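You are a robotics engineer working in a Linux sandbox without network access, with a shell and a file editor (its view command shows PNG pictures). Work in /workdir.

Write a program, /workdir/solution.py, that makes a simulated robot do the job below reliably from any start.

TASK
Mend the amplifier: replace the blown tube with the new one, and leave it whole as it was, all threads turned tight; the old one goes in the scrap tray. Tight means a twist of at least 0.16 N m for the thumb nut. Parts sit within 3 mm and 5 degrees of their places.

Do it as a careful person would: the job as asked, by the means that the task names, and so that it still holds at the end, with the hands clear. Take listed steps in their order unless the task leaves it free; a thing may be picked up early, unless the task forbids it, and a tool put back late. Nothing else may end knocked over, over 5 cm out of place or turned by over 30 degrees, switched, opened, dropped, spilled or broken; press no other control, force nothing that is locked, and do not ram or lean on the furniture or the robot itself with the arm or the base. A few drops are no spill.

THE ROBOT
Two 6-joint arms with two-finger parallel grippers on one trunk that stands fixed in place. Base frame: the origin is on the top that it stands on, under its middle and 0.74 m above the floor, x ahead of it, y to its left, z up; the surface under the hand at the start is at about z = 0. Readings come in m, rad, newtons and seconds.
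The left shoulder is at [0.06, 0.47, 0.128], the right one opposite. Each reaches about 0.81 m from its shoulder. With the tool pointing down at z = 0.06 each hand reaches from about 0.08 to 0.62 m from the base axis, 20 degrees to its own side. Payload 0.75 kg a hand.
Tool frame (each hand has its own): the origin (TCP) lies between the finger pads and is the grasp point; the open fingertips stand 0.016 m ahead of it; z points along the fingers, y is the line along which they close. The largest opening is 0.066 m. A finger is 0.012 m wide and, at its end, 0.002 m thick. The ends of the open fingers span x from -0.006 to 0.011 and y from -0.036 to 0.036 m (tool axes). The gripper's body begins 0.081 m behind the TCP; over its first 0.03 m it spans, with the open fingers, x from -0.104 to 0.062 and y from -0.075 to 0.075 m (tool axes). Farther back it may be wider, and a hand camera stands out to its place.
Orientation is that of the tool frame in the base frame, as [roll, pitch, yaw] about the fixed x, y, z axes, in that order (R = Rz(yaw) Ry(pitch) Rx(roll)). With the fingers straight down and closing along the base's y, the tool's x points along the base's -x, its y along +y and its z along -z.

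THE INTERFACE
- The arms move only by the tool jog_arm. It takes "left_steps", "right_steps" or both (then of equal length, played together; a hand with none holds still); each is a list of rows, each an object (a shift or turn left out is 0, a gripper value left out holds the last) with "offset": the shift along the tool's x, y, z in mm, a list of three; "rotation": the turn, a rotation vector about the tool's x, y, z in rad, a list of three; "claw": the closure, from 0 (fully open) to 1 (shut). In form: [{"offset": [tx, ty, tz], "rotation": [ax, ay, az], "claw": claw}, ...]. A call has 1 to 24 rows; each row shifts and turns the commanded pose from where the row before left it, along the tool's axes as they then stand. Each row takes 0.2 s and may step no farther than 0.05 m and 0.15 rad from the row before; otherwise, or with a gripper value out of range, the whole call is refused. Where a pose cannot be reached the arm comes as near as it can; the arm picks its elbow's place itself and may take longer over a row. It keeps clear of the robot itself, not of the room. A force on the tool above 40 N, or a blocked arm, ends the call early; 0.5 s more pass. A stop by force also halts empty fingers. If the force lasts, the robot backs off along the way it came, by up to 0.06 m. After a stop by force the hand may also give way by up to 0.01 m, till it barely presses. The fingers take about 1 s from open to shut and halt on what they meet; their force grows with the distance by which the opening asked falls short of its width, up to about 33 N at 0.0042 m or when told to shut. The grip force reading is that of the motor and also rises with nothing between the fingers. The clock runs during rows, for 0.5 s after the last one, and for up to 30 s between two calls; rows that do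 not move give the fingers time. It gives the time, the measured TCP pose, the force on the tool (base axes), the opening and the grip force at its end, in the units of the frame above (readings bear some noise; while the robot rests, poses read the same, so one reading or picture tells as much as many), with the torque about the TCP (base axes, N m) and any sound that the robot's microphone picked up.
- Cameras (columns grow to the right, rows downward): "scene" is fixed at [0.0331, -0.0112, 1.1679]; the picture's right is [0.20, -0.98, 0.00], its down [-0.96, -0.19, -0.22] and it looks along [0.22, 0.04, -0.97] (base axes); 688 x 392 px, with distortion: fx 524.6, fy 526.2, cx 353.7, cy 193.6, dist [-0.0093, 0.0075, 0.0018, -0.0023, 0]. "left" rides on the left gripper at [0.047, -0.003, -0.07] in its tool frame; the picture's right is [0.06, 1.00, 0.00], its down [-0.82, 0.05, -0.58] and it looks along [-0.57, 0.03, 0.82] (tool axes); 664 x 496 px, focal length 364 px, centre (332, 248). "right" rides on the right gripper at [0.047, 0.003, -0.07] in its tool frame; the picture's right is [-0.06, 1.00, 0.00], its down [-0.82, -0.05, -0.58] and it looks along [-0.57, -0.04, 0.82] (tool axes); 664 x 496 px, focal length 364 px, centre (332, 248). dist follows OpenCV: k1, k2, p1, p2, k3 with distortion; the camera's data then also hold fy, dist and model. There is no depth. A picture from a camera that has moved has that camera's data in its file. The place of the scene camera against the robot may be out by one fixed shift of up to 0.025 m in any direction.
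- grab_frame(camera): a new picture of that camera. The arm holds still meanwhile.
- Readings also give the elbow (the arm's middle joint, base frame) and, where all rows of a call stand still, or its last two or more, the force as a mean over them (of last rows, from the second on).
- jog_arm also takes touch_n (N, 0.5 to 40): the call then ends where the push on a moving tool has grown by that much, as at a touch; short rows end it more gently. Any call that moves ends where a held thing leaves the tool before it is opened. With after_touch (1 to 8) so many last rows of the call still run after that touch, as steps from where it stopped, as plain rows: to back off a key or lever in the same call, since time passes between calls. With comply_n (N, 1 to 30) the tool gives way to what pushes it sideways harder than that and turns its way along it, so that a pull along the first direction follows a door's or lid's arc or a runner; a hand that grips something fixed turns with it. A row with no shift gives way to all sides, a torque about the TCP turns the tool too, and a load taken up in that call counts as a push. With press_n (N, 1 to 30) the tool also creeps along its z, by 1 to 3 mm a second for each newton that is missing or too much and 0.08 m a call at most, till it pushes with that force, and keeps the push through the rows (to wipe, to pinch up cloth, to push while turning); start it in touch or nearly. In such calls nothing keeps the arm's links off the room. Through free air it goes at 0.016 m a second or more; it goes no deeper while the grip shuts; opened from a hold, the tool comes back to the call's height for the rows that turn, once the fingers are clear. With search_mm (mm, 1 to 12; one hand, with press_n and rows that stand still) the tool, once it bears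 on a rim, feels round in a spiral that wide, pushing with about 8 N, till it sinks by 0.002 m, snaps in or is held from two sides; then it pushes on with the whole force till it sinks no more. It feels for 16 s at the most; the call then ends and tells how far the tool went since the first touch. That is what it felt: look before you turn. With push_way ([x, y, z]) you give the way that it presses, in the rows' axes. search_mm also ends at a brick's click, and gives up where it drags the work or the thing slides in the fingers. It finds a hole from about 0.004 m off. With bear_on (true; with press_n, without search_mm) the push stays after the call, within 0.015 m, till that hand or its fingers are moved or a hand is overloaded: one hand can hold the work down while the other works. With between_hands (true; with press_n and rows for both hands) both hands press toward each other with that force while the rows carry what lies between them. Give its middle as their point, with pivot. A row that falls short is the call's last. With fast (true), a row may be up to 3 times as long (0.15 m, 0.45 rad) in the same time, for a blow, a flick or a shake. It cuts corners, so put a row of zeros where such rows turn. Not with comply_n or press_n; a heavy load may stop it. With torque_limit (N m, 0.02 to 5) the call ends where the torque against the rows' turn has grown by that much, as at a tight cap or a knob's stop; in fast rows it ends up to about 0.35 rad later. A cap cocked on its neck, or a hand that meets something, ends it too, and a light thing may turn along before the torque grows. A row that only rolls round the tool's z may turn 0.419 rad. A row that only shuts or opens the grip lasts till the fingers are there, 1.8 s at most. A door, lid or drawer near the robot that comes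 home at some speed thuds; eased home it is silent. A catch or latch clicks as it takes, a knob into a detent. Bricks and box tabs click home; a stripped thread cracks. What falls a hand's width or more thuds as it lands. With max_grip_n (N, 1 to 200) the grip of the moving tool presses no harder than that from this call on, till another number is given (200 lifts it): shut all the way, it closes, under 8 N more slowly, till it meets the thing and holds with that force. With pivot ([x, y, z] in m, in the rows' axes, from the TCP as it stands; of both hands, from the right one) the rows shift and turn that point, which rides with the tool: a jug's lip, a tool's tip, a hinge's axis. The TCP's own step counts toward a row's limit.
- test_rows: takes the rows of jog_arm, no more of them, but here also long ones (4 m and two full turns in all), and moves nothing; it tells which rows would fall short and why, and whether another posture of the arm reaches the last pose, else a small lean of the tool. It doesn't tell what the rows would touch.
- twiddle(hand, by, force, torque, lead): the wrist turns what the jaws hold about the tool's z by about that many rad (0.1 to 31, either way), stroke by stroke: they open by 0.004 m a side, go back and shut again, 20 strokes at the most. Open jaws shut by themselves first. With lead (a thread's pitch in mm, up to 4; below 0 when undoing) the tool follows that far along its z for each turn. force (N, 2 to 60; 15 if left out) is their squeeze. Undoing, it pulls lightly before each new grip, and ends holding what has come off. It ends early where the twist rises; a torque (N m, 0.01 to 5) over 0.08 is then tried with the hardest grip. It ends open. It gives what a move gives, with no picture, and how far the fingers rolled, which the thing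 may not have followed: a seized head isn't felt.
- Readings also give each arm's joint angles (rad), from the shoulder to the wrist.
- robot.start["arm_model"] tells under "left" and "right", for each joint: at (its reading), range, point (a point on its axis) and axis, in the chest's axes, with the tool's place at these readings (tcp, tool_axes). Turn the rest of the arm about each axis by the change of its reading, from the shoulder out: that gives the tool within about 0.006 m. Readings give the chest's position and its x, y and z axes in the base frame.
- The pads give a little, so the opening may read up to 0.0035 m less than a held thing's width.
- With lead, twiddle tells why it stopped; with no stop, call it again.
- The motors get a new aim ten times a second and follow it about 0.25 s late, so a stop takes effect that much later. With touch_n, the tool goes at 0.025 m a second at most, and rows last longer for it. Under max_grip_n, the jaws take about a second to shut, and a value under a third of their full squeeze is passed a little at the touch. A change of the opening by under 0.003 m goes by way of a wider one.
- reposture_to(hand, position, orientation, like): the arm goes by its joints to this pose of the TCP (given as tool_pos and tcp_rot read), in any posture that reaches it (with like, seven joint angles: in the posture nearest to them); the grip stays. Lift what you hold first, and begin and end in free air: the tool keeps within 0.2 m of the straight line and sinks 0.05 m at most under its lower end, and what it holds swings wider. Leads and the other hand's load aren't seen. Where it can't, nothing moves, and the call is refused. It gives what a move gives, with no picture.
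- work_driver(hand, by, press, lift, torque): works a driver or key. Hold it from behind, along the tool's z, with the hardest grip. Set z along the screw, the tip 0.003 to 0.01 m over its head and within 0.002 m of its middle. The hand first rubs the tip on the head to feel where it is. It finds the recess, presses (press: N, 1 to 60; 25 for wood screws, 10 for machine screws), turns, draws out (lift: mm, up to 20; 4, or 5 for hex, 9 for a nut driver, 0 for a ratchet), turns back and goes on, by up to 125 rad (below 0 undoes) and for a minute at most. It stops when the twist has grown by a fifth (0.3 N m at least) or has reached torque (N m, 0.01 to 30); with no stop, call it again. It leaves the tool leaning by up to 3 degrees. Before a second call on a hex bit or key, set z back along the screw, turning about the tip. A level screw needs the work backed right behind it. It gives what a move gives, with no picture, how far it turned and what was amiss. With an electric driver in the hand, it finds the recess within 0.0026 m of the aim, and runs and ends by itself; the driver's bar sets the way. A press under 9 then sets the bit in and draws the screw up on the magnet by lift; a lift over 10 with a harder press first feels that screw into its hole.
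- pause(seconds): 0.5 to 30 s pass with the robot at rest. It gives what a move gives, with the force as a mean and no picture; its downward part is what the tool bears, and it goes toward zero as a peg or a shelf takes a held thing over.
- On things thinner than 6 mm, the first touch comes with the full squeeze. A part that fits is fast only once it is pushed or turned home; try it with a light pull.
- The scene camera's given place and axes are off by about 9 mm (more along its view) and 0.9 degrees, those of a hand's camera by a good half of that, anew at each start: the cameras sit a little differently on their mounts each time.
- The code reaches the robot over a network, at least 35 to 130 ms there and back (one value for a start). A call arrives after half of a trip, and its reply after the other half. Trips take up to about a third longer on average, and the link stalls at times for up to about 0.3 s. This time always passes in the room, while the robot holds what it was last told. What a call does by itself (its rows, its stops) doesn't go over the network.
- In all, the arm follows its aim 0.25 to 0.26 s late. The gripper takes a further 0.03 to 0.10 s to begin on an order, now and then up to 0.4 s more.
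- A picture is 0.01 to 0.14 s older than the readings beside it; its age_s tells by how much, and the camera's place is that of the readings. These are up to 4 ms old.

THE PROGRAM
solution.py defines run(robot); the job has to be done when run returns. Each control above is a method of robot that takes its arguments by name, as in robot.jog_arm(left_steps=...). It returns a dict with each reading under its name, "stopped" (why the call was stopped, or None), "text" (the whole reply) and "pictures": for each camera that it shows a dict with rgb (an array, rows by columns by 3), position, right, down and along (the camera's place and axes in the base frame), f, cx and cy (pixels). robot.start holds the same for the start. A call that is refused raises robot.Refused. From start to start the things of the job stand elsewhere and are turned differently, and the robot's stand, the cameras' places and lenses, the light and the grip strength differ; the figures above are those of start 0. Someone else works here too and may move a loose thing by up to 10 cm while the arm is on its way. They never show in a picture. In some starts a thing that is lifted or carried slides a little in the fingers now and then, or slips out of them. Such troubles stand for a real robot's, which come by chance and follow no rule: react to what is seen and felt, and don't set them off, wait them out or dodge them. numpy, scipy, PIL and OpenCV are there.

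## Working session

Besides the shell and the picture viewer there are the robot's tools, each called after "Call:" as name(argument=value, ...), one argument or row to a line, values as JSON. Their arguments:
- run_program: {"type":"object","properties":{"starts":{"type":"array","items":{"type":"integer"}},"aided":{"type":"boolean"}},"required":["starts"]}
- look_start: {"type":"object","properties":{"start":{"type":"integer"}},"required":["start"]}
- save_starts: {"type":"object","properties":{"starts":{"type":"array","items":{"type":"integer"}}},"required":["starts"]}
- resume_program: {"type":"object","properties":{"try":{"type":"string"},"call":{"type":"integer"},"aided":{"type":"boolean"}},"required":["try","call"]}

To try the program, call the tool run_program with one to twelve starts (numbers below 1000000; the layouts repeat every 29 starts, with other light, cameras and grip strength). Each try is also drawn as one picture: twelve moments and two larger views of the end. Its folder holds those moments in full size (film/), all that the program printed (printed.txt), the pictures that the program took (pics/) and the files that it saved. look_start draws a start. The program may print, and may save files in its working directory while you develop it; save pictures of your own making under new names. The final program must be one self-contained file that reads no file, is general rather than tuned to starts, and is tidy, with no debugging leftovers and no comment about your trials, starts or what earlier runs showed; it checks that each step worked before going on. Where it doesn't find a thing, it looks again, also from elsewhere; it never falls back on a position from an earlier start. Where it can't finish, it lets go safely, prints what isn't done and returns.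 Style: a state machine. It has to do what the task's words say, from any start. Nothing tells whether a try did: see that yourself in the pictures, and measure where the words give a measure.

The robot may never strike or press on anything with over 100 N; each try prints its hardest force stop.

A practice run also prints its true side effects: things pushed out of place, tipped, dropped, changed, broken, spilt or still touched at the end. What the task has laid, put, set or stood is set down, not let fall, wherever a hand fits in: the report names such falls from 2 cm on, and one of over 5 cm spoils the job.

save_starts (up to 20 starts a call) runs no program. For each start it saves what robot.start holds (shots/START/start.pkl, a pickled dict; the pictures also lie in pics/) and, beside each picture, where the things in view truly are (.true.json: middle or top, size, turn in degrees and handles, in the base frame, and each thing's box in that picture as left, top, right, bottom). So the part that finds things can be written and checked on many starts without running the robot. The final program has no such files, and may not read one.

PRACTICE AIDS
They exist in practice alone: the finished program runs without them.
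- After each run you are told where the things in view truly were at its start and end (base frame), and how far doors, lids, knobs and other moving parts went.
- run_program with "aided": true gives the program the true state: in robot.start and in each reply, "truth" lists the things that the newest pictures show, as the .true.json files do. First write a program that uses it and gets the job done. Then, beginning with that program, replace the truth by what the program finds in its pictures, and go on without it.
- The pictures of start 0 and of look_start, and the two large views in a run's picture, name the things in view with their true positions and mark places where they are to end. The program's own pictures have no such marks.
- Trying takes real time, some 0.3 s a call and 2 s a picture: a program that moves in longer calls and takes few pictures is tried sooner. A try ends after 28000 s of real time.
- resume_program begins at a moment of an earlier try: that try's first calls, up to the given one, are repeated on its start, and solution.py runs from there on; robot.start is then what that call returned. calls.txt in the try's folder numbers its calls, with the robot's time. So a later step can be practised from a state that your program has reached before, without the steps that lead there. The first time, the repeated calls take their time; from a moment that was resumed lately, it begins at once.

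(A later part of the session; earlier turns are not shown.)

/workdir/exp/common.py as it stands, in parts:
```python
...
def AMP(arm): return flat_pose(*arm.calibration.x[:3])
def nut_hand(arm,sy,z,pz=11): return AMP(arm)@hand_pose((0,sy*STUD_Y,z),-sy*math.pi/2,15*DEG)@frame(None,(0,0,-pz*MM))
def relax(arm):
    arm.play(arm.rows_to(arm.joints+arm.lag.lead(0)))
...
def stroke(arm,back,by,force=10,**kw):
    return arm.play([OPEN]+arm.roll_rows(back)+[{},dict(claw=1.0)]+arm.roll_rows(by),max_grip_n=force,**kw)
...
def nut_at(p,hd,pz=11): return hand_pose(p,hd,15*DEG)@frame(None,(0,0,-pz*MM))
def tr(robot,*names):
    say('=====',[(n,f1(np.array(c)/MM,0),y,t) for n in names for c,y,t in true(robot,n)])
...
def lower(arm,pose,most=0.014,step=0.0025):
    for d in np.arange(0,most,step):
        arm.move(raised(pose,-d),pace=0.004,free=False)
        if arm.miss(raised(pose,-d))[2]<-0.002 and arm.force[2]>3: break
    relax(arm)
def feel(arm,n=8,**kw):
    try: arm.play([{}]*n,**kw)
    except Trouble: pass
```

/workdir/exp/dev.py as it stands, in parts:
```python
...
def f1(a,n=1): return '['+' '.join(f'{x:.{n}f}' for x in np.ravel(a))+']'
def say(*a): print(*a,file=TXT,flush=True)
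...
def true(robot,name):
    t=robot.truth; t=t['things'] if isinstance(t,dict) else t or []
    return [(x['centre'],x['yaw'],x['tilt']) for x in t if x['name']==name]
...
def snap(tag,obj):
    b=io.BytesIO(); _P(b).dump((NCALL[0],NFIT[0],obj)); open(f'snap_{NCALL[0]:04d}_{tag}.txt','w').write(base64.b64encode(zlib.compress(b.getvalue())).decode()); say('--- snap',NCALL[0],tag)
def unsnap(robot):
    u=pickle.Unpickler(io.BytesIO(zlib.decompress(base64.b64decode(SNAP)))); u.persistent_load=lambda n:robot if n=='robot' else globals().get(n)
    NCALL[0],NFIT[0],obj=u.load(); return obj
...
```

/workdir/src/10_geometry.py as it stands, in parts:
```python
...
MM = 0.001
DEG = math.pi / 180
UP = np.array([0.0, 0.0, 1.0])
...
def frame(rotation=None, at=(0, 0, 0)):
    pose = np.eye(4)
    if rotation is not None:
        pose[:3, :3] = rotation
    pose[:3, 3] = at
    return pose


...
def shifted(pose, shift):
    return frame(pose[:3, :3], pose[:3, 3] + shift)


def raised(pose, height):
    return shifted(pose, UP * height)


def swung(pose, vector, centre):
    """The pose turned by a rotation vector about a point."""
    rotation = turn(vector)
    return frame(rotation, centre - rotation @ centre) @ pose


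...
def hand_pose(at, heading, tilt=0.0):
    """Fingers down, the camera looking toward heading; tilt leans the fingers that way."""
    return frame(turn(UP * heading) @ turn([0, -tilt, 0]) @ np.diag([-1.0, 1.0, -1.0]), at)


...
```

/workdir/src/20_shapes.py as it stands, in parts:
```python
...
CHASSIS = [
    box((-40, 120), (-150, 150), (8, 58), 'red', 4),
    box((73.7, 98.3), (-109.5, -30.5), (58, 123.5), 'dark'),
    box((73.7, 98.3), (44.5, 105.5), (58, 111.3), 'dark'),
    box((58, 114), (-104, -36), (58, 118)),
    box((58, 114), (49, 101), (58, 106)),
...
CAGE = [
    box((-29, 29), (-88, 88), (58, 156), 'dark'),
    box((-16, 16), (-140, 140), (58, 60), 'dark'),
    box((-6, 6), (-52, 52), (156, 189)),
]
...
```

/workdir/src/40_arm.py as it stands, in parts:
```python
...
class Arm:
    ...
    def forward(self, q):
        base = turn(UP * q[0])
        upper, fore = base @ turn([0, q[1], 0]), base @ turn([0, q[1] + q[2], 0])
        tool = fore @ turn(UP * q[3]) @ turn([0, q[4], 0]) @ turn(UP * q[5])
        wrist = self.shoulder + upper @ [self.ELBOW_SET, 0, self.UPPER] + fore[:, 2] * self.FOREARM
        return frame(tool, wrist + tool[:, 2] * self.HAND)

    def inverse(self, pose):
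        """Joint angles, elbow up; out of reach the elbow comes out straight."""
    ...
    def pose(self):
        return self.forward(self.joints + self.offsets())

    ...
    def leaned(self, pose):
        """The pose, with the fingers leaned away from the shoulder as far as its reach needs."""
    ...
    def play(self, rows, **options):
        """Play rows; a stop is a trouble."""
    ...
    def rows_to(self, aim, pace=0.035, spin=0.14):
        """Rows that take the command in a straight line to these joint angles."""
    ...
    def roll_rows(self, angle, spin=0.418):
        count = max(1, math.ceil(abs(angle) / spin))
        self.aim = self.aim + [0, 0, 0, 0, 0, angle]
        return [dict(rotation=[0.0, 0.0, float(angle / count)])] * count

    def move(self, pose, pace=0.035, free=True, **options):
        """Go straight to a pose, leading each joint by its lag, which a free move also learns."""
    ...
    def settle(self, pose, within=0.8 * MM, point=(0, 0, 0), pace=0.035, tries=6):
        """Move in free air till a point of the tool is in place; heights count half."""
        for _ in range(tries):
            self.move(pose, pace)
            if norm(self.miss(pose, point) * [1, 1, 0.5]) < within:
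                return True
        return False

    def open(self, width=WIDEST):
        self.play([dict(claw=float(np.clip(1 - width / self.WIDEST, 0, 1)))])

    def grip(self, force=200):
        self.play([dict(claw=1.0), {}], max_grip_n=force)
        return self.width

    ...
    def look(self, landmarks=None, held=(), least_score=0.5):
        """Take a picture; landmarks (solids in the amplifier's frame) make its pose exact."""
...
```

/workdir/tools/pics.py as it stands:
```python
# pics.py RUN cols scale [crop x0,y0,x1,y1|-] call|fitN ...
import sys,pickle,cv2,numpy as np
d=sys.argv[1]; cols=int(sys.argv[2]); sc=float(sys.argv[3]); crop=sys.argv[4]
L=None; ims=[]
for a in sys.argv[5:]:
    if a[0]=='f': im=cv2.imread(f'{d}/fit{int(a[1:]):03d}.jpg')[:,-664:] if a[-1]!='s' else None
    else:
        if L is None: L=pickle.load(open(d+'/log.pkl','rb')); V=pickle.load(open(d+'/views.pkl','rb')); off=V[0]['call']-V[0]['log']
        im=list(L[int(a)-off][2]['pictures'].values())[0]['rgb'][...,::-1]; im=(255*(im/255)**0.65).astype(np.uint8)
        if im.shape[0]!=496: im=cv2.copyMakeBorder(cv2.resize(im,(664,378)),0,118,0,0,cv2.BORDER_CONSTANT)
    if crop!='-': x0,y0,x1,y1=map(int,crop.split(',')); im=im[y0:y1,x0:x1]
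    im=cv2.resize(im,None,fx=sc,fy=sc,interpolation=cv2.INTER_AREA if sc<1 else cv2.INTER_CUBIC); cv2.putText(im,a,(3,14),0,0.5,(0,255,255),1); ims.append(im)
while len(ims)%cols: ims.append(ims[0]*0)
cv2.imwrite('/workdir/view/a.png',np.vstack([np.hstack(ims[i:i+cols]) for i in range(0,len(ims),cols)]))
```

Call:
resume_program(
  try="013_start0",
  call=200,
  aided=true,
)

```text
start 0: the program ran to its end; ended at 444 s after 40 calls; force stops 0; side effects: amp blown is still touched; picture: runs/016_start0/film.png
truly, at the start (base frame, m): tube cage middle [0.297, -0.13, 0.123], turned -90.0 degrees; new tube middle [0.092, 0.037, 0.043], turned -19.0 degrees; thumb nut middle [0.297, -0.004, 0.068], turned -90.0 degrees; thumb nut middle [0.297, -0.256, 0.068], turned -90.0 degrees; scrap tray inside top [0.392, 0.105, 0.004], turned -90.0 degrees; tuner washer middle [0.338, 0.455, 0.016], turned 90.0 degrees; tuner washer middle [0.338, 0.495, 0.016], turned 90.0 degrees; tuner nut middle [0.376, 0.455, 0.012], turned 90.0 degrees; tuner nut middle [0.376, 0.495, 0.012], turned 90.0 degrees; tube amplifier middle [0.331, -0.13, 0.062], turned -90.0 degrees; peg board middle [0.357, 0.515, 0.01], turned -90.0 degrees; bass tuner middle [0.365, 0.637, 0.027], turned -90.0 degrees; bass neck middle [0.467, 0.516, 0.016], turned -90.0 degrees; bass tuner middle [0.365, 0.691, 0.027], turned -90.0 degrees; amplifier leaflet middle [0.624, -0.275, 0.133], turned -89.0 degrees; bass neck leaflet middle [0.641, 0.51, 0.133], turned -90.0 degrees
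truly, at the end (base frame, m): tube cage middle [0.142, -0.2, 0.065], turned -90.0 degrees; rectifier tube middle [0.297, -0.186, 0.102], turned -90.0 degrees; new tube middle [0.092, 0.037, 0.043], turned -19.0 degrees; thumb nut middle [0.166, 0.158, 0.008], turned -68.0 degrees; blown tube middle [0.306, -0.139, 0.118], turned -89.0 degrees; scrap tray inside top [0.392, 0.105, 0.004], turned -90.0 degrees; tube amplifier middle [0.33, -0.13, 0.062], turned -90.0 degrees; tube rest middle [0.247, 0.095, 0.01], turned -90.0 degrees; tuner washer middle [0.338, 0.455, 0.016], turned 90.0 degrees; scrap tray middle [0.392, 0.105, 0.016], turned -90.0 degrees; tuner washer middle [0.338, 0.495, 0.016], turned 90.0 degrees; tuner nut middle [0.376, 0.455, 0.012], turned 90.0 degrees; tuner nut middle [0.376, 0.495, 0.012], turned 90.0 degrees; peg board middle [0.357, 0.515, 0.01], turned -90.0 degrees; amplifier leaflet middle [0.624, -0.275, 0.133], turned -89.0 degrees; bass neck middle [0.467, 0.516, 0.016], turned -90.0 degrees
```

```bash
cd /workdir; tools/last; tools/show
```

```text
/workdir/runs/016_start0
#201 t374 r 2 g=200 | [306.6 -125.7 175.0][-0.3 0.3] hd -0.2 F[2 4 0] Tz0.01 w27.6
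======= 0 0 0
#202 t376 r 6 | [306.4 -127.0 146.2][-0.1 -0.0] hd -0.3 F[-0 -2 -0] Tz-0.04 w27.6
#203 t377 r 3 | [305.1 -125.7 144.8][0.1 0.0] hd 0.0 F[1 2 1] Tz0.03 w27.6
#204 t378 r 3 | [303.7 -127.6 144.8][-0.4 0.4] hd 0.0 F[2 2 -0] Tz0.00 w27.6
===== [('blown tube', '[295 -130 115]', -90.0, 0)]
#206 t387 r 8 press_n=12 search_mm=5 | [304.7 -128.4 131.0][2.6 -1.1] hd -0.1 F[2 3 6] Tz-0.05 w27.7 went: [0.0002, -0.0021, -0.0113] heard: snap stopped in row 8 (right hand): it sank and bears again, or is held from two sides
===== [('blown tube', '[297 -130 102]', -90.0, 0)]
#208 t388 r 2 | [304.8 -127.9 131.0][2.6 -1.3] hd -8.7 F[1 2 2] Tz0.37 w27.6
===== [('blown tube', '[297 -130 102]', -90.0, 0)]
#210 t390 r 4 | [307.0 -127.6 131.6][3.1 -1.3] hd 8.7 F[2 2 -2] Tz-0.37 w27.6
===== [('blown tube', '[297 -130 102]', -90.0, 0)]
#212 t391 r 3 | [306.1 -128.2 131.6][2.6 -1.5] hd -0.3 F[0 -0 -0] Tz0.47 w27.7
===== [('blown tube', '[297 -130 102]', -90.0, 0)]
#214 t392 r 1 | [305.7 -127.9 131.6][2.7 -1.4] hd -3.2 F[-0 0 0] Tz0.01 w39.7
===== [('blown tube', '[297 -130 102]', -90.0, 0)]
#216 t394 r 3 | [304.2 -128.6 129.9][0.1 0.1] hd 0.1 F[-1 -2 -0] Tz-0.01 w39.7
#217 t395 r 3 | [304.0 -127.8 130.2][-0.0 0.1] hd 0.2 F[-1 -2 -2] Tz0.01 w39.7
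#218 t396 r 2 g=200 | [304.0 -127.8 130.2][-0.0 0.1] hd -0.2 F[-2 -2 -0] Tz0.05 w27.6
#219 t399 r 9 | [303.9 -127.6 151.2][-0.3 0.3] hd -0.2 F[1 2 -1] Tz0.02 w27.6 heard: pop
======= 0 0 8
#220 t400 r 4 | [304.3 -126.7 148.4][0.0 -0.1] hd 7.6 F[-0 0 0] Tz-0.04 w27.6
#221 t402 r 3 | [303.8 -125.9 147.7][0.1 -0.2] hd 7.8 F[-1 -0 1] Tz-0.03 w27.6
#222 t403 r 3 | [302.7 -126.4 146.5][0.0 0.1] hd 8.3 F[-2 -1 -1] Tz-0.03 w27.6
===== [('blown tube', '[296 -129 119]', -81.0, 0)]
#224 t408 r 8 press_n=12 search_mm=5 | [303.5 -127.7 130.1][1.3 -1.0] hd 7.9 F[3 4 5] Tz-0.02 w27.6 went: [0.0001, -0.0022, -0.0111] heard: snap stopped in row 8 (right hand): it sank and bears again, or is held from two sides
===== [('blown tube', '[297 -130 102]', -82.0, 0)]
#226 t411 r 8 | [303.2 -128.2 150.3][0.9 -0.8] hd 8.0 F[2 2 -1] Tz-0.01 w27.6 heard: pop
======= 0 0 -16
#227 t413 r 6 | [302.2 -127.9 146.5][0.2 0.1] hd -15.8 F[-3 -3 -2] Tz0.05 w27.6
#228 t414 r 3 | [303.1 -127.7 146.0][-0.1 0.1] hd -16.2 F[-1 -2 -2] Tz-0.04 w27.6
#229 t416 r 3 | [303.8 -126.7 148.1][0.1 -0.0] hd -15.7 F[-1 -1 -1] Tz0.01 w27.6
===== [('blown tube', '[297 -130 121]', -105.0, 1)]
#231 t422 r 8 press_n=12 search_mm=5 | [303.5 -127.7 129.1][0.4 -1.2] hd -16.8 F[1 2 5] Tz-0.01 w27.6 went: [-0.0024, -0.0001, -0.0078] heard: snap stopped in row 8 (right hand): it sank and bears again, or is held from two sides
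===== [('blown tube', '[297 -130 102]', -106.0, 0)]
#233 t425 r 9 | [303.7 -127.6 150.2][0.3 -1.1] hd -16.8 F[2 4 0] Tz-0.02 w27.6 heard: pop
======= 3 0 0
#234 t427 r 5 | [306.0 -128.3 146.9][0.1 0.0] hd -0.1 F[-2 -3 -1] Tz0.03 w27.6
#235 t428 r 3 | [306.9 -128.1 146.8][-0.0 -0.1] hd 0.1 F[-1 -3 -2] Tz0.03 w27.6
#236 t429 r 3 | [306.9 -127.1 146.6][0.0 0.1] hd 0.1 F[-2 -3 -1] Tz0.00 w27.6
===== [('blown tube', '[300 -130 119]', -89.0, 1)]
#238 t442 r 8 press_n=12 search_mm=5 | [314.4 -133.5 140.5][1.5 -0.6] hd -0.2 F[0 2 9] Tz0.07 w27.6 went: [0.006, -0.0088, -0.0001]
===== [('blown tube', '[308 -135 113]', -89.0, 1)]
#240 t444 r 6 | [313.7 -137.1 145.1][0.2 0.1] hd -0.4 F[0 1 0] Tz0.05 w27.6
```

```bash
cd /workdir
cat > exp/e12.py <<'E'
def run(robot):
    cal,R,L,marks=unsnap(robot); arm=R; marks=CHASSIS; O=np.array([6.5,2.5,0])
    P=lambda x,y,z,hd,t=0:AMP(R)@hand_pose((x*MM,y*MM,z*MM),hd*DEG,t*DEG)
    W=lambda x,y,z,hd,t=0,back=0:hand_pose((O+(x,y,z))*MM,hd*DEG,t*DEG)@frame(None,(0,0,-back*MM))
    def T(n): R.look(marks); tr(robot,n)
    arm.move(P(0,0,240,0)); arm.move(arm.leaned(W(390,100,240,15,30))); arm.move(W(425,112,100,15,65,71.7)); T('blown tube')
    arm.move(W(425,112,25,15,65,71.7)); lower(arm,W(425,112,14,15,65,71.7)); T('blown tube'); arm.open(0.04); arm.move(W(425,112,90,15,65,71.7)); T('blown tube')
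    arm.move(arm.leaned(W(390,100,220,50,10))); T('blown tube')
    for p in ((0,0,200,0),(0,0,200,170),(0,0,150,0,-15)): arm.move(P(*p)); R.look(marks)
    arm.move(P(0,0,230,0)); arm.open(0.05)
    for p in ((110,20,220,20),(92,37,190,160),(92,37,130,110),(92,37,130,71)): arm.move(arm.leaned(W(*p))); R.look()
    snap('overnew',(cal,R,L,marks))
    arm.settle(W(93,39,66,71),pace=0.01,tries=3); T('new tube'); arm.grip(15); T('new tube')
    arm.move(W(93,39,90,71)); arm.settle(W(150,37,75,71),tries=3); lower(arm,W(150,37,67,71)); T('new tube'); arm.open(0.045); T('new tube')
    arm.grip(200); arm.move(arm.leaned(W(150,37,240,71))); arm.move(P(0,0,240,0)); T('new tube'); arm.move(P(0,0,170,0)); T('new tube')
    for k in range(2):
        c,y,t=true(robot,'new tube')[0]; p=arm.pose
        p=swung(shifted(p,np.array([.297,-.13,.119])-c),UP*(-90-y)*DEG,p[:3,3]); arm.settle(p,pace=.01,tries=3); T('new tube')
    feel(arm,press_n=12,search_mm=3); T('new tube'); relax(arm); arm.open(0.04); T('new tube'); arm.move(P(0,0,170,0),0.01); T('new tube'); arm.move(P(0,0,220,0)); T('new tube')
    arm.move(W(142,-200,220,90)); arm.move(W(142,-200,160,90)); R.look(); arm.settle(W(142,-200,122,90),pace=.01,tries=3); arm.grip(200); R.look()
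    arm.move(W(142,-200,290,90),.02); arm.move(P(0,0,290,90),.02); arm.settle(P(0,0,280,90),tries=2); T('tube cage')
    snap('cageover',(cal,R,L,marks))
E
tools/build e12 runs/013_start0/snap_0200_tubeout.txt
```

```text
(no output)
```

Call:
resume_program(
  try="013_start0",
  call=200,
  aided=true,
)

```text
start 0: the program ran to its end; ended at 498 s after 85 calls; force stops 0; side effects: amp cage is still touched; picture: runs/017_start0/film.png
truly, at the start (base frame, m): tube cage middle [0.297, -0.13, 0.123], turned -90.0 degrees; new tube middle [0.092, 0.037, 0.043], turned -19.0 degrees; thumb nut middle [0.297, -0.004, 0.068], turned -90.0 degrees; thumb nut middle [0.297, -0.256, 0.068], turned -90.0 degrees; scrap tray inside top [0.392, 0.105, 0.004], turned -90.0 degrees; tuner washer middle [0.338, 0.455, 0.016], turned 90.0 degrees; tuner washer middle [0.338, 0.495, 0.016], turned 90.0 degrees; tuner nut middle [0.376, 0.455, 0.012], turned 90.0 degrees; tuner nut middle [0.376, 0.495, 0.012], turned 90.0 degrees; tube amplifier middle [0.331, -0.13, 0.062], turned -90.0 degrees; peg board middle [0.357, 0.515, 0.01], turned -90.0 degrees; bass tuner middle [0.365, 0.637, 0.027], turned -90.0 degrees; bass neck middle [0.467, 0.516, 0.016], turned -90.0 degrees; bass tuner middle [0.365, 0.691, 0.027], turned -90.0 degrees; amplifier leaflet middle [0.624, -0.275, 0.133], turned -89.0 degrees; bass neck leaflet middle [0.641, 0.51, 0.133], turned -90.0 degrees
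truly, at the end (base frame, m): tube cage middle [0.298, -0.129, 0.22], turned -90.0 degrees; rectifier tube middle [0.297, -0.186, 0.102], turned -90.0 degrees; new tube middle [0.297, -0.13, 0.102], turned -90.0 degrees; thumb nut middle [0.166, 0.158, 0.008], turned -68.0 degrees; thumb nut middle [0.292, -0.345, 0.008], turned 100.0 degrees; blown tube middle [0.387, 0.115, 0.019], turned -73.0 degrees; scrap tray inside top [0.392, 0.105, 0.004], turned -90.0 degrees; tube amplifier middle [0.33, -0.13, 0.062], turned -90.0 degrees; tuner washer middle [0.338, 0.455, 0.016], turned 90.0 degrees; tuner washer middle [0.338, 0.495, 0.016], turned 90.0 degrees; tuner nut middle [0.376, 0.455, 0.012], turned 90.0 degrees; tuner nut middle [0.376, 0.495, 0.012], turned 90.0 degrees; peg board middle [0.357, 0.515, 0.01], turned -90.0 degrees; tube rest middle [0.247, 0.095, 0.01], turned -90.0 degrees; scrap tray middle [0.392, 0.105, 0.016], turned -90.0 degrees; bass neck middle [0.467, 0.516, 0.016], turned -90.0 degrees
```

```bash
cd /workdir; tools/last; tools/show | grep -v fit | grep -B1 -E '=====|heard|stopp|snap|Trouble' | grep -v '^--$'
```

```text
/workdir/runs/017_start0
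#203 t379 r 6 | [367.5 100.1 137.6][18.1 -62.6] hd 15.3 F[0 -1 1] Tz0.04 w27.9
===== [('blown tube', '[383 106 125]', -74.0, 65)]
#209 t387 r 1 | [369.2 98.8 41.4][17.3 -63.1] hd 16.2 F[-1 0 3] Tz-0.19 w27.9
===== [('blown tube', '[384 106 31]', -74.0, 68)]
#212 t390 r 5 | [368.5 95.7 108.6][16.5 -62.3] hd 15.8 F[0 -2 -1] Tz0.05 w39.9
===== [('blown tube', '[387 115 19]', -73.0, 92)]
#214 t393 r 12 | [398.5 98.9 229.8][32.0 -21.5] hd 48.7 F[1 0 0] Tz-0.01 w39.9
===== [('blown tube', '[387 115 19]', -73.0, 92)]
#231 t425 r 7 | [98.4 38.2 129.1][-0.2 0.0] hd 71.0 F[-1 -2 -1] Tz0.00 w50.0
--- snap 232 overnew
#235 t430 r 3 | [100.5 41.4 65.6][-0.0 0.1] hd 70.7 F[-1 -5 0] Tz0.01 w50.0
===== [('new tube', '[92 37 43]', -19.0, 0)]
#237 t433 r 2 g=15 | [100.5 42.3 65.7][0.1 0.1] hd 70.8 F[1 -3 -1] Tz0.03 w27.9
===== [('new tube', '[91 38 43]', -19.0, 1)]
#246 t444 r 1 | [158.4 43.4 67.5][0.5 -0.1] hd 71.0 F[-0 -4 0] Tz0.00 w27.9
===== [('new tube', '[149 40 45]', -18.0, 2)]
#248 t445 r 1 | [158.5 44.1 67.5][0.8 -0.1] hd 71.0 F[-1 -3 -1] Tz-0.03 w45.0
===== [('new tube', '[149 39 43]', -18.0, 0)]
#252 t452 r 12 | [305.0 -126.7 241.7][1.1 -0.4] hd -0.3 F[2 2 1] Tz0.00 w27.6
===== [('new tube', '[294 -129 214]', -89.0, 1)]
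#254 t454 r 5 | [305.3 -126.1 171.9][0.6 -0.3] hd 0.1 F[-0 1 -0] Tz0.02 w27.6
===== [('new tube', '[294 -129 144]', -89.0, 1)]
#258 t458 r 3 | [309.2 -127.4 145.9][0.6 -0.2] hd -1.0 F[0 2 -2] Tz0.05 w27.6
===== [('new tube', '[298 -131 118]', -90.0, 1)]
#262 t463 r 3 | [308.8 -127.1 146.6][0.7 -0.2] hd -1.0 F[-0 -1 -1] Tz0.07 w27.6
===== [('new tube', '[298 -129 119]', -90.0, 1)]
#264 t471 r 8 press_n=12 search_mm=3 | [307.7 -126.9 130.1][1.9 -1.0] hd -1.0 F[2 1 6] Tz-0.07 w27.6 went: [-0.0018, -0.0022, -0.0112] heard: snap stopped in row 8 (right hand): it sank and bears again, or is held from two sides
===== [('new tube', '[297 -130 102]', -90.0, 0)]
#267 t473 r 1 | [308.5 -126.9 130.1][2.1 -1.2] hd -1.1 F[1 2 0] Tz-0.01 w39.5
===== [('new tube', '[297 -130 102]', -90.0, 0)]
#269 t475 r 7 | [304.7 -129.5 169.3][0.0 -0.1] hd -0.1 F[-0 -1 -1] Tz0.00 w39.5
===== [('new tube', '[297 -130 102]', -90.0, 0)]
#271 t477 r 4 | [303.8 -127.0 217.3][-0.0 0.1] hd 0.2 F[0 1 0] Tz0.01 w39.5
===== [('new tube', '[297 -130 102]', -90.0, 0)]
#284 t498 r 3 | [304.7 -126.7 277.4][-0.1 0.3] hd 90.1 F[3 5 1] Tz-0.01 w6.3
===== [('tube cage', '[298 -129 220]', -90.0, 0)]
--- snap 285 cageover
```

```bash
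cd /workdir && grep grab runs/017_start0/calls.txt | awk '$1>200{printf $1" "}'; python3 tools/pics.py runs/017_start0 4 0.85 112,0,552,340 210 213 215 217 226 228 230 232 238 255 263 270
```

```text
204 210 213 215 217 219 222 226 228 230 232 236 238 247 249 253 255 259 263 265 268 270 272 275 280 285 
```

View /workdir/view/a.png

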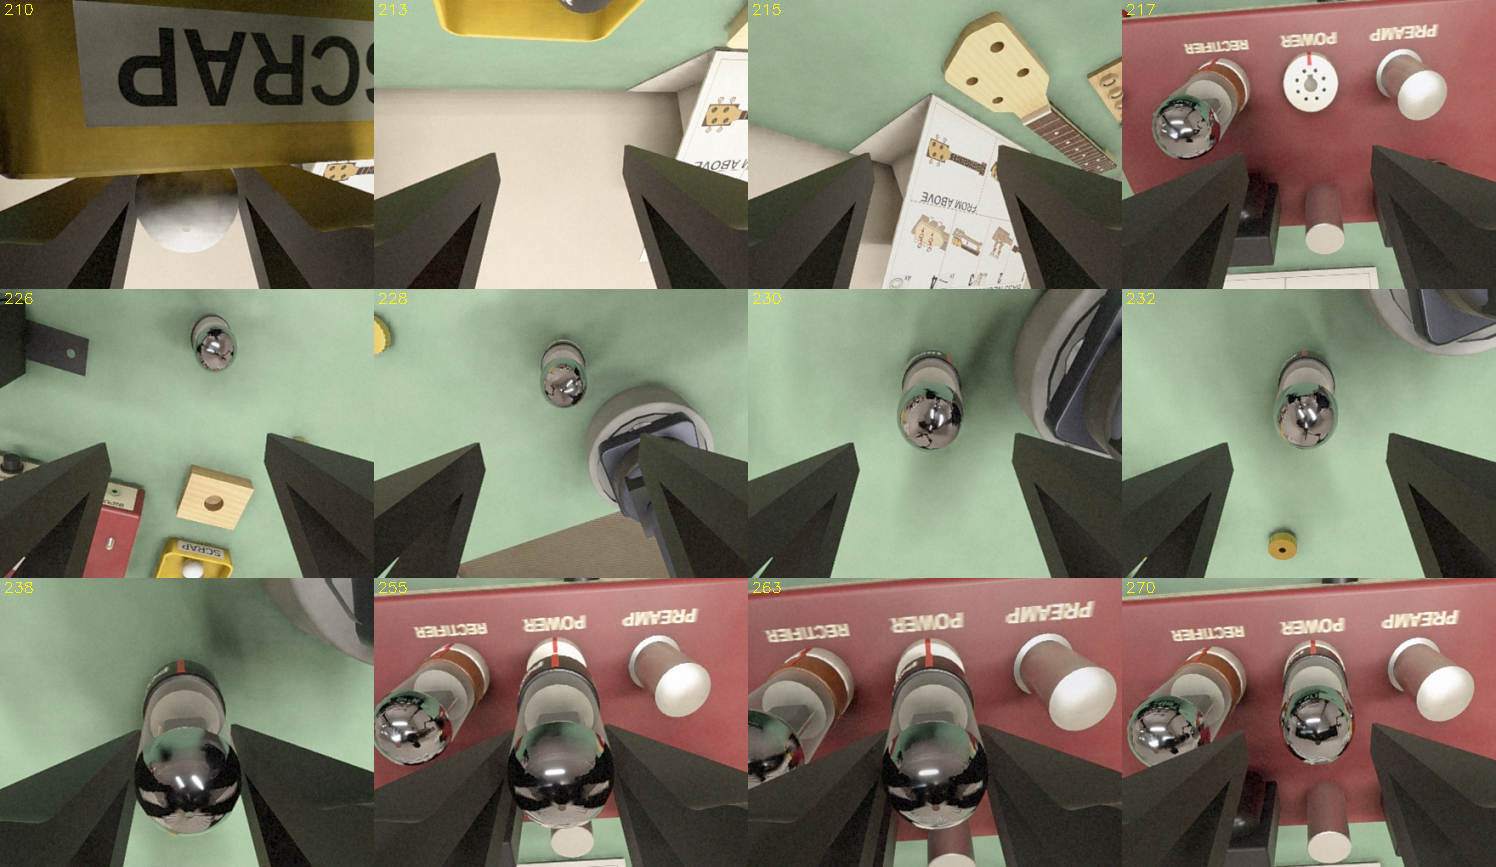

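```bash
cd /workdir && cat > exp/e13.py <<'E'
def run(robot):
    cal,R,L,marks=unsnap(robot); arm=R; marks=CHASSIS; O=np.array([6.5,2.5,0])
    P=lambda x,y,z,hd,t=0:AMP(R)@hand_pose((x*MM,y*MM,z*MM),hd*DEG,t*DEG)
    def T(n): R.look(); tr(robot,n)
    L.open(); L.move(AMP(R)@hand_pose((-0.06,0.21,0.17),-1.0,0.2)); L.look(marks)
    for dx,dy,hd in ((0,0,0),(2,0,0),(0,-2,0),(0,0,1),(-4,0,0),(0,0,-2),(0,0,0)):
        say('=======',dx,dy,hd); dx-=1; dy-=1; hd+=90
        arm.settle(P(dx,dy,199,hd),pace=0.01,tries=3); T('tube cage'); L.look()
        for z in (193,189,185,179):
            arm.move(P(dx,dy,z,hd),0.004,free=False)
            if arm.force[2]>4: break
        T('tube cage')
        if arm.pose[2,3]>0.185:
            feel(arm,press_n=6,search_mm=4); T('tube cage')
        if arm.pose[2,3]<0.185 and not hasattr(arm,'did'):
            arm.did=1
            for a,b in ((8,0),(-8,0),(0,8),(0,-8)): arm.move(P(dx+a,dy+b,185,hd),0.004,free=False); T('tube cage'); L.look()
        if (dx,dy,hd)!=(-1,-1,90) or not hasattr(arm,'once'): arm.move(raised(arm.pose,0.2-arm.pose[2,3]),0.005,free=False)
        arm.once=1
    relax(arm); arm.open(0.04); arm.move(P(0,0,240,90)); T('tube cage')
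    snap('cageon',(cal,R,L,marks))
    marks=CHASSIS+CAGE; q=(O+(292,-345,0))*MM
    arm.move(nut_at(q+UP*.22,1.57)); arm.move(nut_at(q+UP*.06,1.57)); R.look(marks); arm.settle(nut_at(q+UP*.011,1.57),pace=.01,tries=3); arm.grip(200); T('thumb nut')
    arm.move(nut_at(q+UP*.11,1.57)); arm.settle(nut_hand(arm,-1,0.11),tries=2); R.look(marks); tr(robot,'thumb nut')
    snap('nutover',(cal,R,L,marks))
E
tools/build e13 runs/017_start0/snap_0285_cageover.txt
```

```text
(no output)
```

Call:
resume_program(
  try="017_start0",
  call=285,
  aided=true,
)

```text
start 0: the program ran to its end; ended at 678 s after 110 calls; force stops 0; side effects: amp nut1 is still touched; picture: runs/018_start0/film.png
truly, at the start (base frame, m): tube cage middle [0.297, -0.13, 0.123], turned -90.0 degrees; new tube middle [0.092, 0.037, 0.043], turned -19.0 degrees; thumb nut middle [0.297, -0.004, 0.068], turned -90.0 degrees; thumb nut middle [0.297, -0.256, 0.068], turned -90.0 degrees; scrap tray inside top [0.392, 0.105, 0.004], turned -90.0 degrees; tuner washer middle [0.338, 0.455, 0.016], turned 90.0 degrees; tuner washer middle [0.338, 0.495, 0.016], turned 90.0 degrees; tuner nut middle [0.376, 0.455, 0.012], turned 90.0 degrees; tuner nut middle [0.376, 0.495, 0.012], turned 90.0 degrees; tube amplifier middle [0.331, -0.13, 0.062], turned -90.0 degrees; peg board middle [0.357, 0.515, 0.01], turned -90.0 degrees; bass tuner middle [0.365, 0.637, 0.027], turned -90.0 degrees; bass neck middle [0.467, 0.516, 0.016], turned -90.0 degrees; bass tuner middle [0.365, 0.691, 0.027], turned -90.0 degrees; amplifier leaflet middle [0.624, -0.275, 0.133], turned -89.0 degrees; bass neck leaflet middle [0.641, 0.51, 0.133], turned -90.0 degrees
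truly, at the end (base frame, m): tube cage middle [0.298, -0.129, 0.123], turned -90.0 degrees; rectifier tube middle [0.297, -0.186, 0.102], turned -90.0 degrees; new tube middle [0.297, -0.13, 0.102], turned -90.0 degrees; thumb nut middle [0.166, 0.158, 0.008], turned -68.0 degrees; thumb nut middle [0.299, -0.256, 0.109], turned 101.0 degrees; blown tube middle [0.387, 0.115, 0.019], turned -73.0 degrees; scrap tray inside top [0.392, 0.105, 0.004], turned -90.0 degrees; tube rest middle [0.247, 0.095, 0.01], turned -90.0 degrees; tube amplifier middle [0.33, -0.13, 0.062], turned -90.0 degrees; scrap tray middle [0.392, 0.105, 0.016], turned -90.0 degrees; amplifier leaflet middle [0.624, -0.275, 0.133], turned -89.0 degrees; tuner washer middle [0.338, 0.455, 0.016], turned 90.0 degrees; tuner nut middle [0.376, 0.455, 0.012], turned 90.0 degrees; tuner washer middle [0.338, 0.495, 0.016], turned 90.0 degrees
```

```bash
cd /workdir; tools/last; tools/show | grep -v fit | grep -B1 -E '===== \[|heard|stopp|snap|Trouble' | grep -v '^--$' | sed "s/'tube cage', //; s/stopped in row 8 (right hand): //"
```

```text
/workdir/runs/018_start0
#291 t507 r 3 | [303.9 -129.0 198.4][-0.1 0.0] hd 90.1 F[-0 0 -3] Tz-0.01 w6.3
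===== [('[296 -131 140]', -90.0, 0)]
#297 t514 r 5 | [304.3 -127.0 182.3][0.5 -0.4] hd 89.9 F[2 1 -1] Tz-0.01 w6.3
===== [('[296 -129 124]', -90.0, 0)]
#299 t516 r 5 | [309.4 -128.3 186.0][0.3 0.1] hd 90.0 F[-2 -3 -4] Tz-0.04 w6.3
===== [('[300 -130 128]', -90.0, 2)]
#302 t518 r 7 | [296.3 -127.4 184.6][0.0 -0.2] hd 90.0 F[2 2 -3] Tz0.06 w6.3
===== [('[292 -130 128]', -90.0, 3)]
#305 t521 r 6 | [303.0 -123.7 185.4][-0.2 0.1] hd 89.7 F[-2 -4 -4] Tz0.00 w6.3
===== [('[296 -127 128]', -90.0, 2)]
#308 t523 r 7 | [302.1 -131.9 184.5][0.2 0.0] hd 90.3 F[3 6 -1] Tz0.04 w6.3
===== [('[295 -132 127]', -90.0, 2)]
#312 t527 r 3 | [305.2 -128.3 199.4][-0.0 0.1] hd 89.8 F[-1 -1 -4] Tz0.02 w6.3
===== [('[299 -129 142]', -90.0, 3)]
#316 t531 r 4 | [306.5 -127.4 192.1][0.5 -0.4] hd 90.0 F[3 4 5] Tz0.04 w6.3
===== [('[300 -129 135]', -90.0, 1)]
#318 t541 r 8 press_n=6 search_mm=4 | [305.7 -124.6 186.5][1.4 -0.9] hd 90.7 F[1 2 -0] Tz0.01 w6.3 went: [-0.0012, 0.0026, -0.0056] it sank and bears again, or is held from two sides
===== [('[298 -129 131]', -89.0, 2)]
#321 t544 r 3 | [304.3 -130.4 198.1][-0.1 -0.0] hd 89.9 F[2 3 -2] Tz-0.01 w6.1
===== [('[296 -135 143]', -90.0, 3)]
#326 t549 r 4 | [305.0 -130.9 190.8][0.6 -0.5] hd 90.0 F[-0 -2 5] Tz0.07 w6.1
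===== [('[297 -133 135]', -90.0, 0)]
#328 t560 r 8 press_n=6 search_mm=4 | [307.1 -127.0 177.0][-1.0 -0.4] hd 89.9 F[-0 1 3] Tz0.07 w5.7 went: [0.0023, 0.0039, -0.0134] it sank and bears again, or is held from two sides
===== [('[298 -129 124]', -90.0, 1)]
#333 t567 r 3 | [303.0 -128.7 199.0][-0.3 0.2] hd 91.1 F[2 4 -2] Tz0.04 w5.7
===== [('[294 -130 146]', -89.0, 2)]
#339 t574 r 5 | [305.8 -132.5 182.5][-0.0 -0.3] hd 90.9 F[-1 -2 -2] Tz0.03 w5.5
===== [('[295 -132 130]', -89.0, 3)]
#344 t580 r 3 | [299.6 -128.1 200.7][0.3 -0.2] hd 90.1 F[2 1 -1] Tz0.00 w5.5
===== [('[291 -127 149]', -90.0, 3)]
#350 t587 r 5 | [301.8 -128.2 187.5][0.6 -0.7] hd 89.8 F[0 1 10] Tz-0.01 w5.5
===== [('[293 -130 135]', -90.0, 1)]
#352 t604 r 8 press_n=6 search_mm=4 | [308.2 -132.0 185.8][0.9 -0.5] hd 89.7 F[-0 0 6] Tz0.00 w4.9 went: [0.0062, -0.0042, -0.0023]
===== [('[297 -135 136]', -90.0, 3)]
#357 t610 r 3 | [305.5 -128.1 196.1][-0.3 0.2] hd 87.9 F[2 2 -3] Tz-0.02 w4.9
===== [('[294 -131 147]', -92.0, 3)]
#363 t616 r 6 | [305.4 -125.4 185.9][0.9 -0.6] hd 88.0 F[2 2 7] Tz-0.02 w4.9
===== [('[295 -128 136]', -92.0, 3)]
#365 t634 r 8 press_n=6 search_mm=4 | [311.8 -123.5 179.4][1.2 -2.3] hd 89.2 F[-2 -3 -3] Tz0.06 w5.1 went: [0.0061, 0.0022, -0.0062] it sank and bears again, or is held from two sides
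===== [('[300 -127 129]', -90.0, 4)]
#370 t640 r 3 | [305.1 -128.2 198.4][0.1 -0.0] hd 89.9 F[3 3 -1] Tz0.00 w4.9
===== [('[292 -132 148]', -90.0, 6)]
#376 t647 r 5 | [305.3 -128.4 185.8][0.6 -0.4] hd 89.8 F[2 2 8] Tz0.02 w4.9
===== [('[293 -130 136]', -90.0, 4)]
#378 t658 r 8 press_n=6 search_mm=4 | [312.6 -127.4 174.3][0.9 -0.3] hd 89.9 F[1 2 5] Tz0.00 w4.9 went: [0.0073, 0.0009, -0.0114] it sank and bears again, or is held from two sides
===== [('[301 -129 125]', -90.0, 3)]
#382 t662 r 5 | [305.2 -129.9 236.0][-0.4 -0.0] hd 90.2 F[1 1 -1] Tz0.00 w39.9
===== [('[298 -129 123]', -90.0, 0)]
--- snap 383 cageon
#390 t673 r 2 g=200 | [297.9 -345.7 20.6][14.8 0.1] hd 90.4 F[-0 -0 0] Tz-0.03 w23.4
===== [('[166 158 8]', -68.0, 0), ('[290 -345 8]', 102.0, 0)]
#394 t678 r 3 | [307.0 -256.7 121.1][14.9 -0.3] hd 89.9 F[1 0 -1] Tz-0.02 w23.4
===== [('[166 158 8]', -68.0, 0), ('[299 -256 109]', 101.0, 0)]
--- snap 395 nutover
```

```bash
cd /workdir
python3 tools/pics.py runs/018_start0 3 0.7 - 292 293 322 323 386 395
```

```text
(no output)
```

View /workdir/view/a.png

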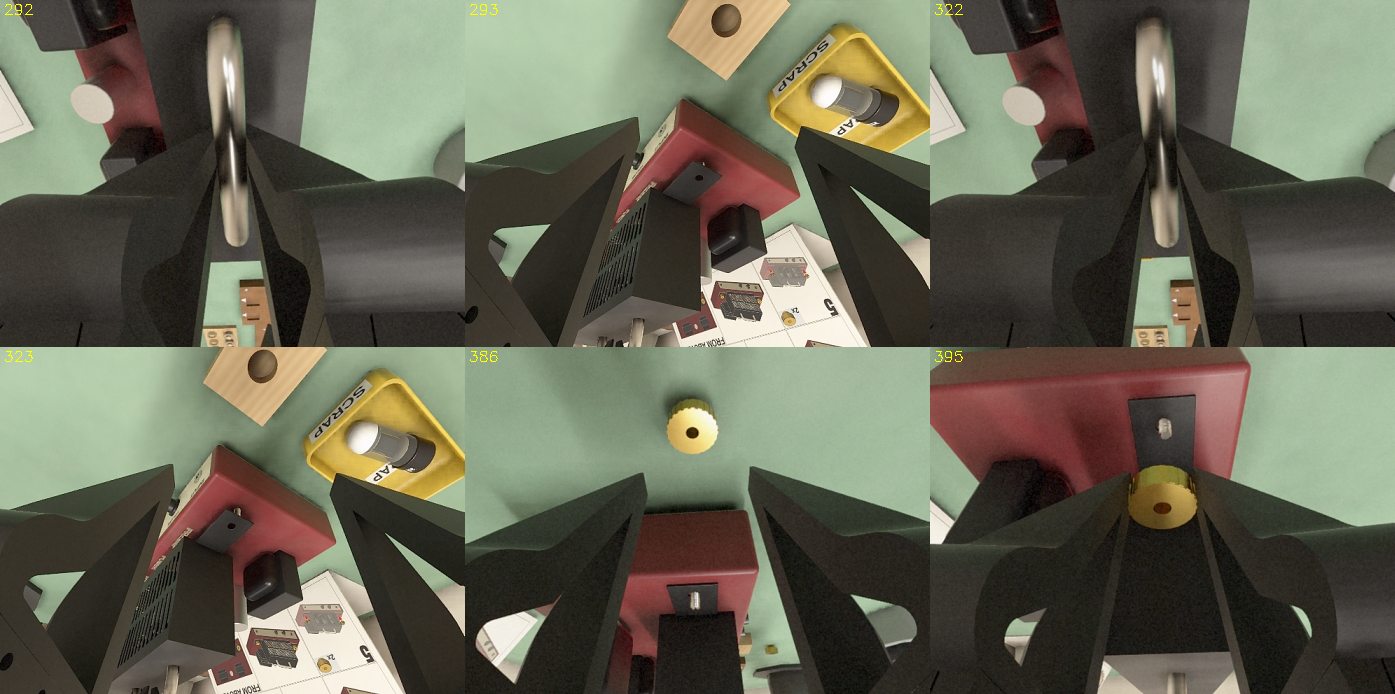

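```bash
cd /workdir && cat > exp/e14.py <<'E'
def run(robot):
    cal,R,L,marks=unsnap(robot); arm=R
    def T(): R.look(); say('=====',[(f1(np.array(c)/MM,0),y,t) for c,y,t in true(robot,'thumb nut') if c[1]<-.1])
    N=lambda dx,dy,z:hand_pose(np.array([305+dx,-256.7+dy,z])*MM,1.5708,15*DEG)
    for dx,dy in ((0,0),(1.5,0),(0,2.5),(-3,0)):
        say('=======',dx,dy)
        arm.settle(N(dx,dy,96),pace=.01,tries=3); T(); lower(arm,N(dx,dy,91)); T()
        if arm.pose[2,3]>0.088: feel(arm,press_n=6,search_mm=3,push_way=(-arm.pose[2,:3]).tolist()); T()
        arm.move(N(0,0,98),.004,free=False)
    arm.settle(N(0,0,96),pace=.01,tries=3); T()
    c=[c for c,y,t in true(robot,'thumb nut') if c[1]<-.1][0]; p=shifted(arm.pose,(np.array([.297,-.256,.082])-c))
    arm.settle(p,pace=.01,tries=3); T(); lower(arm,raised(p,-.004)); T()
    snap('onstud',(cal,R,L,marks))
    arm.grip(10); arm.play(arm.roll_rows(1.57)); T()
    for k in range(15):
        if k%2: arm.play(arm.rows_to(arm.inverse(raised(arm.forward(arm.aim),-0.001))))
        stroke(arm,-3.1416,3.1416)
        if k<3 or k>9: T()
        if arm.torque[2]>0.13: break
    snap('seated',(cal,R,L,marks))
    stroke(arm,-2.3,0.01,200)
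    for k in range(16):
        arm.play(arm.roll_rows(0.03)+[{}]*3)
        if k%4==3: T()
E
tools/build e14 runs/018_start0/snap_0395_nutover.txt
```

```text
(no output)
```

Call:
resume_program(
  try="018_start0",
  call=395,
  aided=true,
)

```text
start 0: the program ran to its end; ended at 890 s after 106 calls; force stops 0; side effects: amp nut1 is still touched; picture: runs/019_start0/film.png
truly, at the start (base frame, m): tube cage middle [0.297, -0.13, 0.123], turned -90.0 degrees; new tube middle [0.092, 0.037, 0.043], turned -19.0 degrees; thumb nut middle [0.297, -0.004, 0.068], turned -90.0 degrees; thumb nut middle [0.297, -0.256, 0.068], turned -90.0 degrees; scrap tray inside top [0.392, 0.105, 0.004], turned -90.0 degrees; tuner washer middle [0.338, 0.455, 0.016], turned 90.0 degrees; tuner washer middle [0.338, 0.495, 0.016], turned 90.0 degrees; tuner nut middle [0.376, 0.455, 0.012], turned 90.0 degrees; tuner nut middle [0.376, 0.495, 0.012], turned 90.0 degrees; tube amplifier middle [0.331, -0.13, 0.062], turned -90.0 degrees; peg board middle [0.357, 0.515, 0.01], turned -90.0 degrees; bass tuner middle [0.365, 0.637, 0.027], turned -90.0 degrees; bass neck middle [0.467, 0.516, 0.016], turned -90.0 degrees; bass tuner middle [0.365, 0.691, 0.027], turned -90.0 degrees; amplifier leaflet middle [0.624, -0.275, 0.133], turned -89.0 degrees; bass neck leaflet middle [0.641, 0.51, 0.133], turned -90.0 degrees
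truly, at the end (base frame, m): tube cage middle [0.298, -0.129, 0.123], turned -90.0 degrees; thumb nut middle [0.166, 0.158, 0.008], turned -68.0 degrees; thumb nut middle [0.297, -0.256, 0.067], turned 57.0 degrees; blown tube middle [0.387, 0.115, 0.019], turned -73.0 degrees; scrap tray inside top [0.392, 0.105, 0.004], turned -90.0 degrees; tube amplifier middle [0.33, -0.13, 0.062], turned -90.0 degrees; tube rest middle [0.247, 0.095, 0.01], turned -90.0 degrees; scrap tray middle [0.392, 0.105, 0.016], turned -90.0 degrees; amplifier leaflet middle [0.624, -0.275, 0.133], turned -89.0 degrees; tuner washer middle [0.338, 0.455, 0.016], turned 90.0 degrees; tuner nut middle [0.376, 0.455, 0.012], turned 90.0 degrees; tuner washer middle [0.338, 0.495, 0.016], turned 90.0 degrees
```

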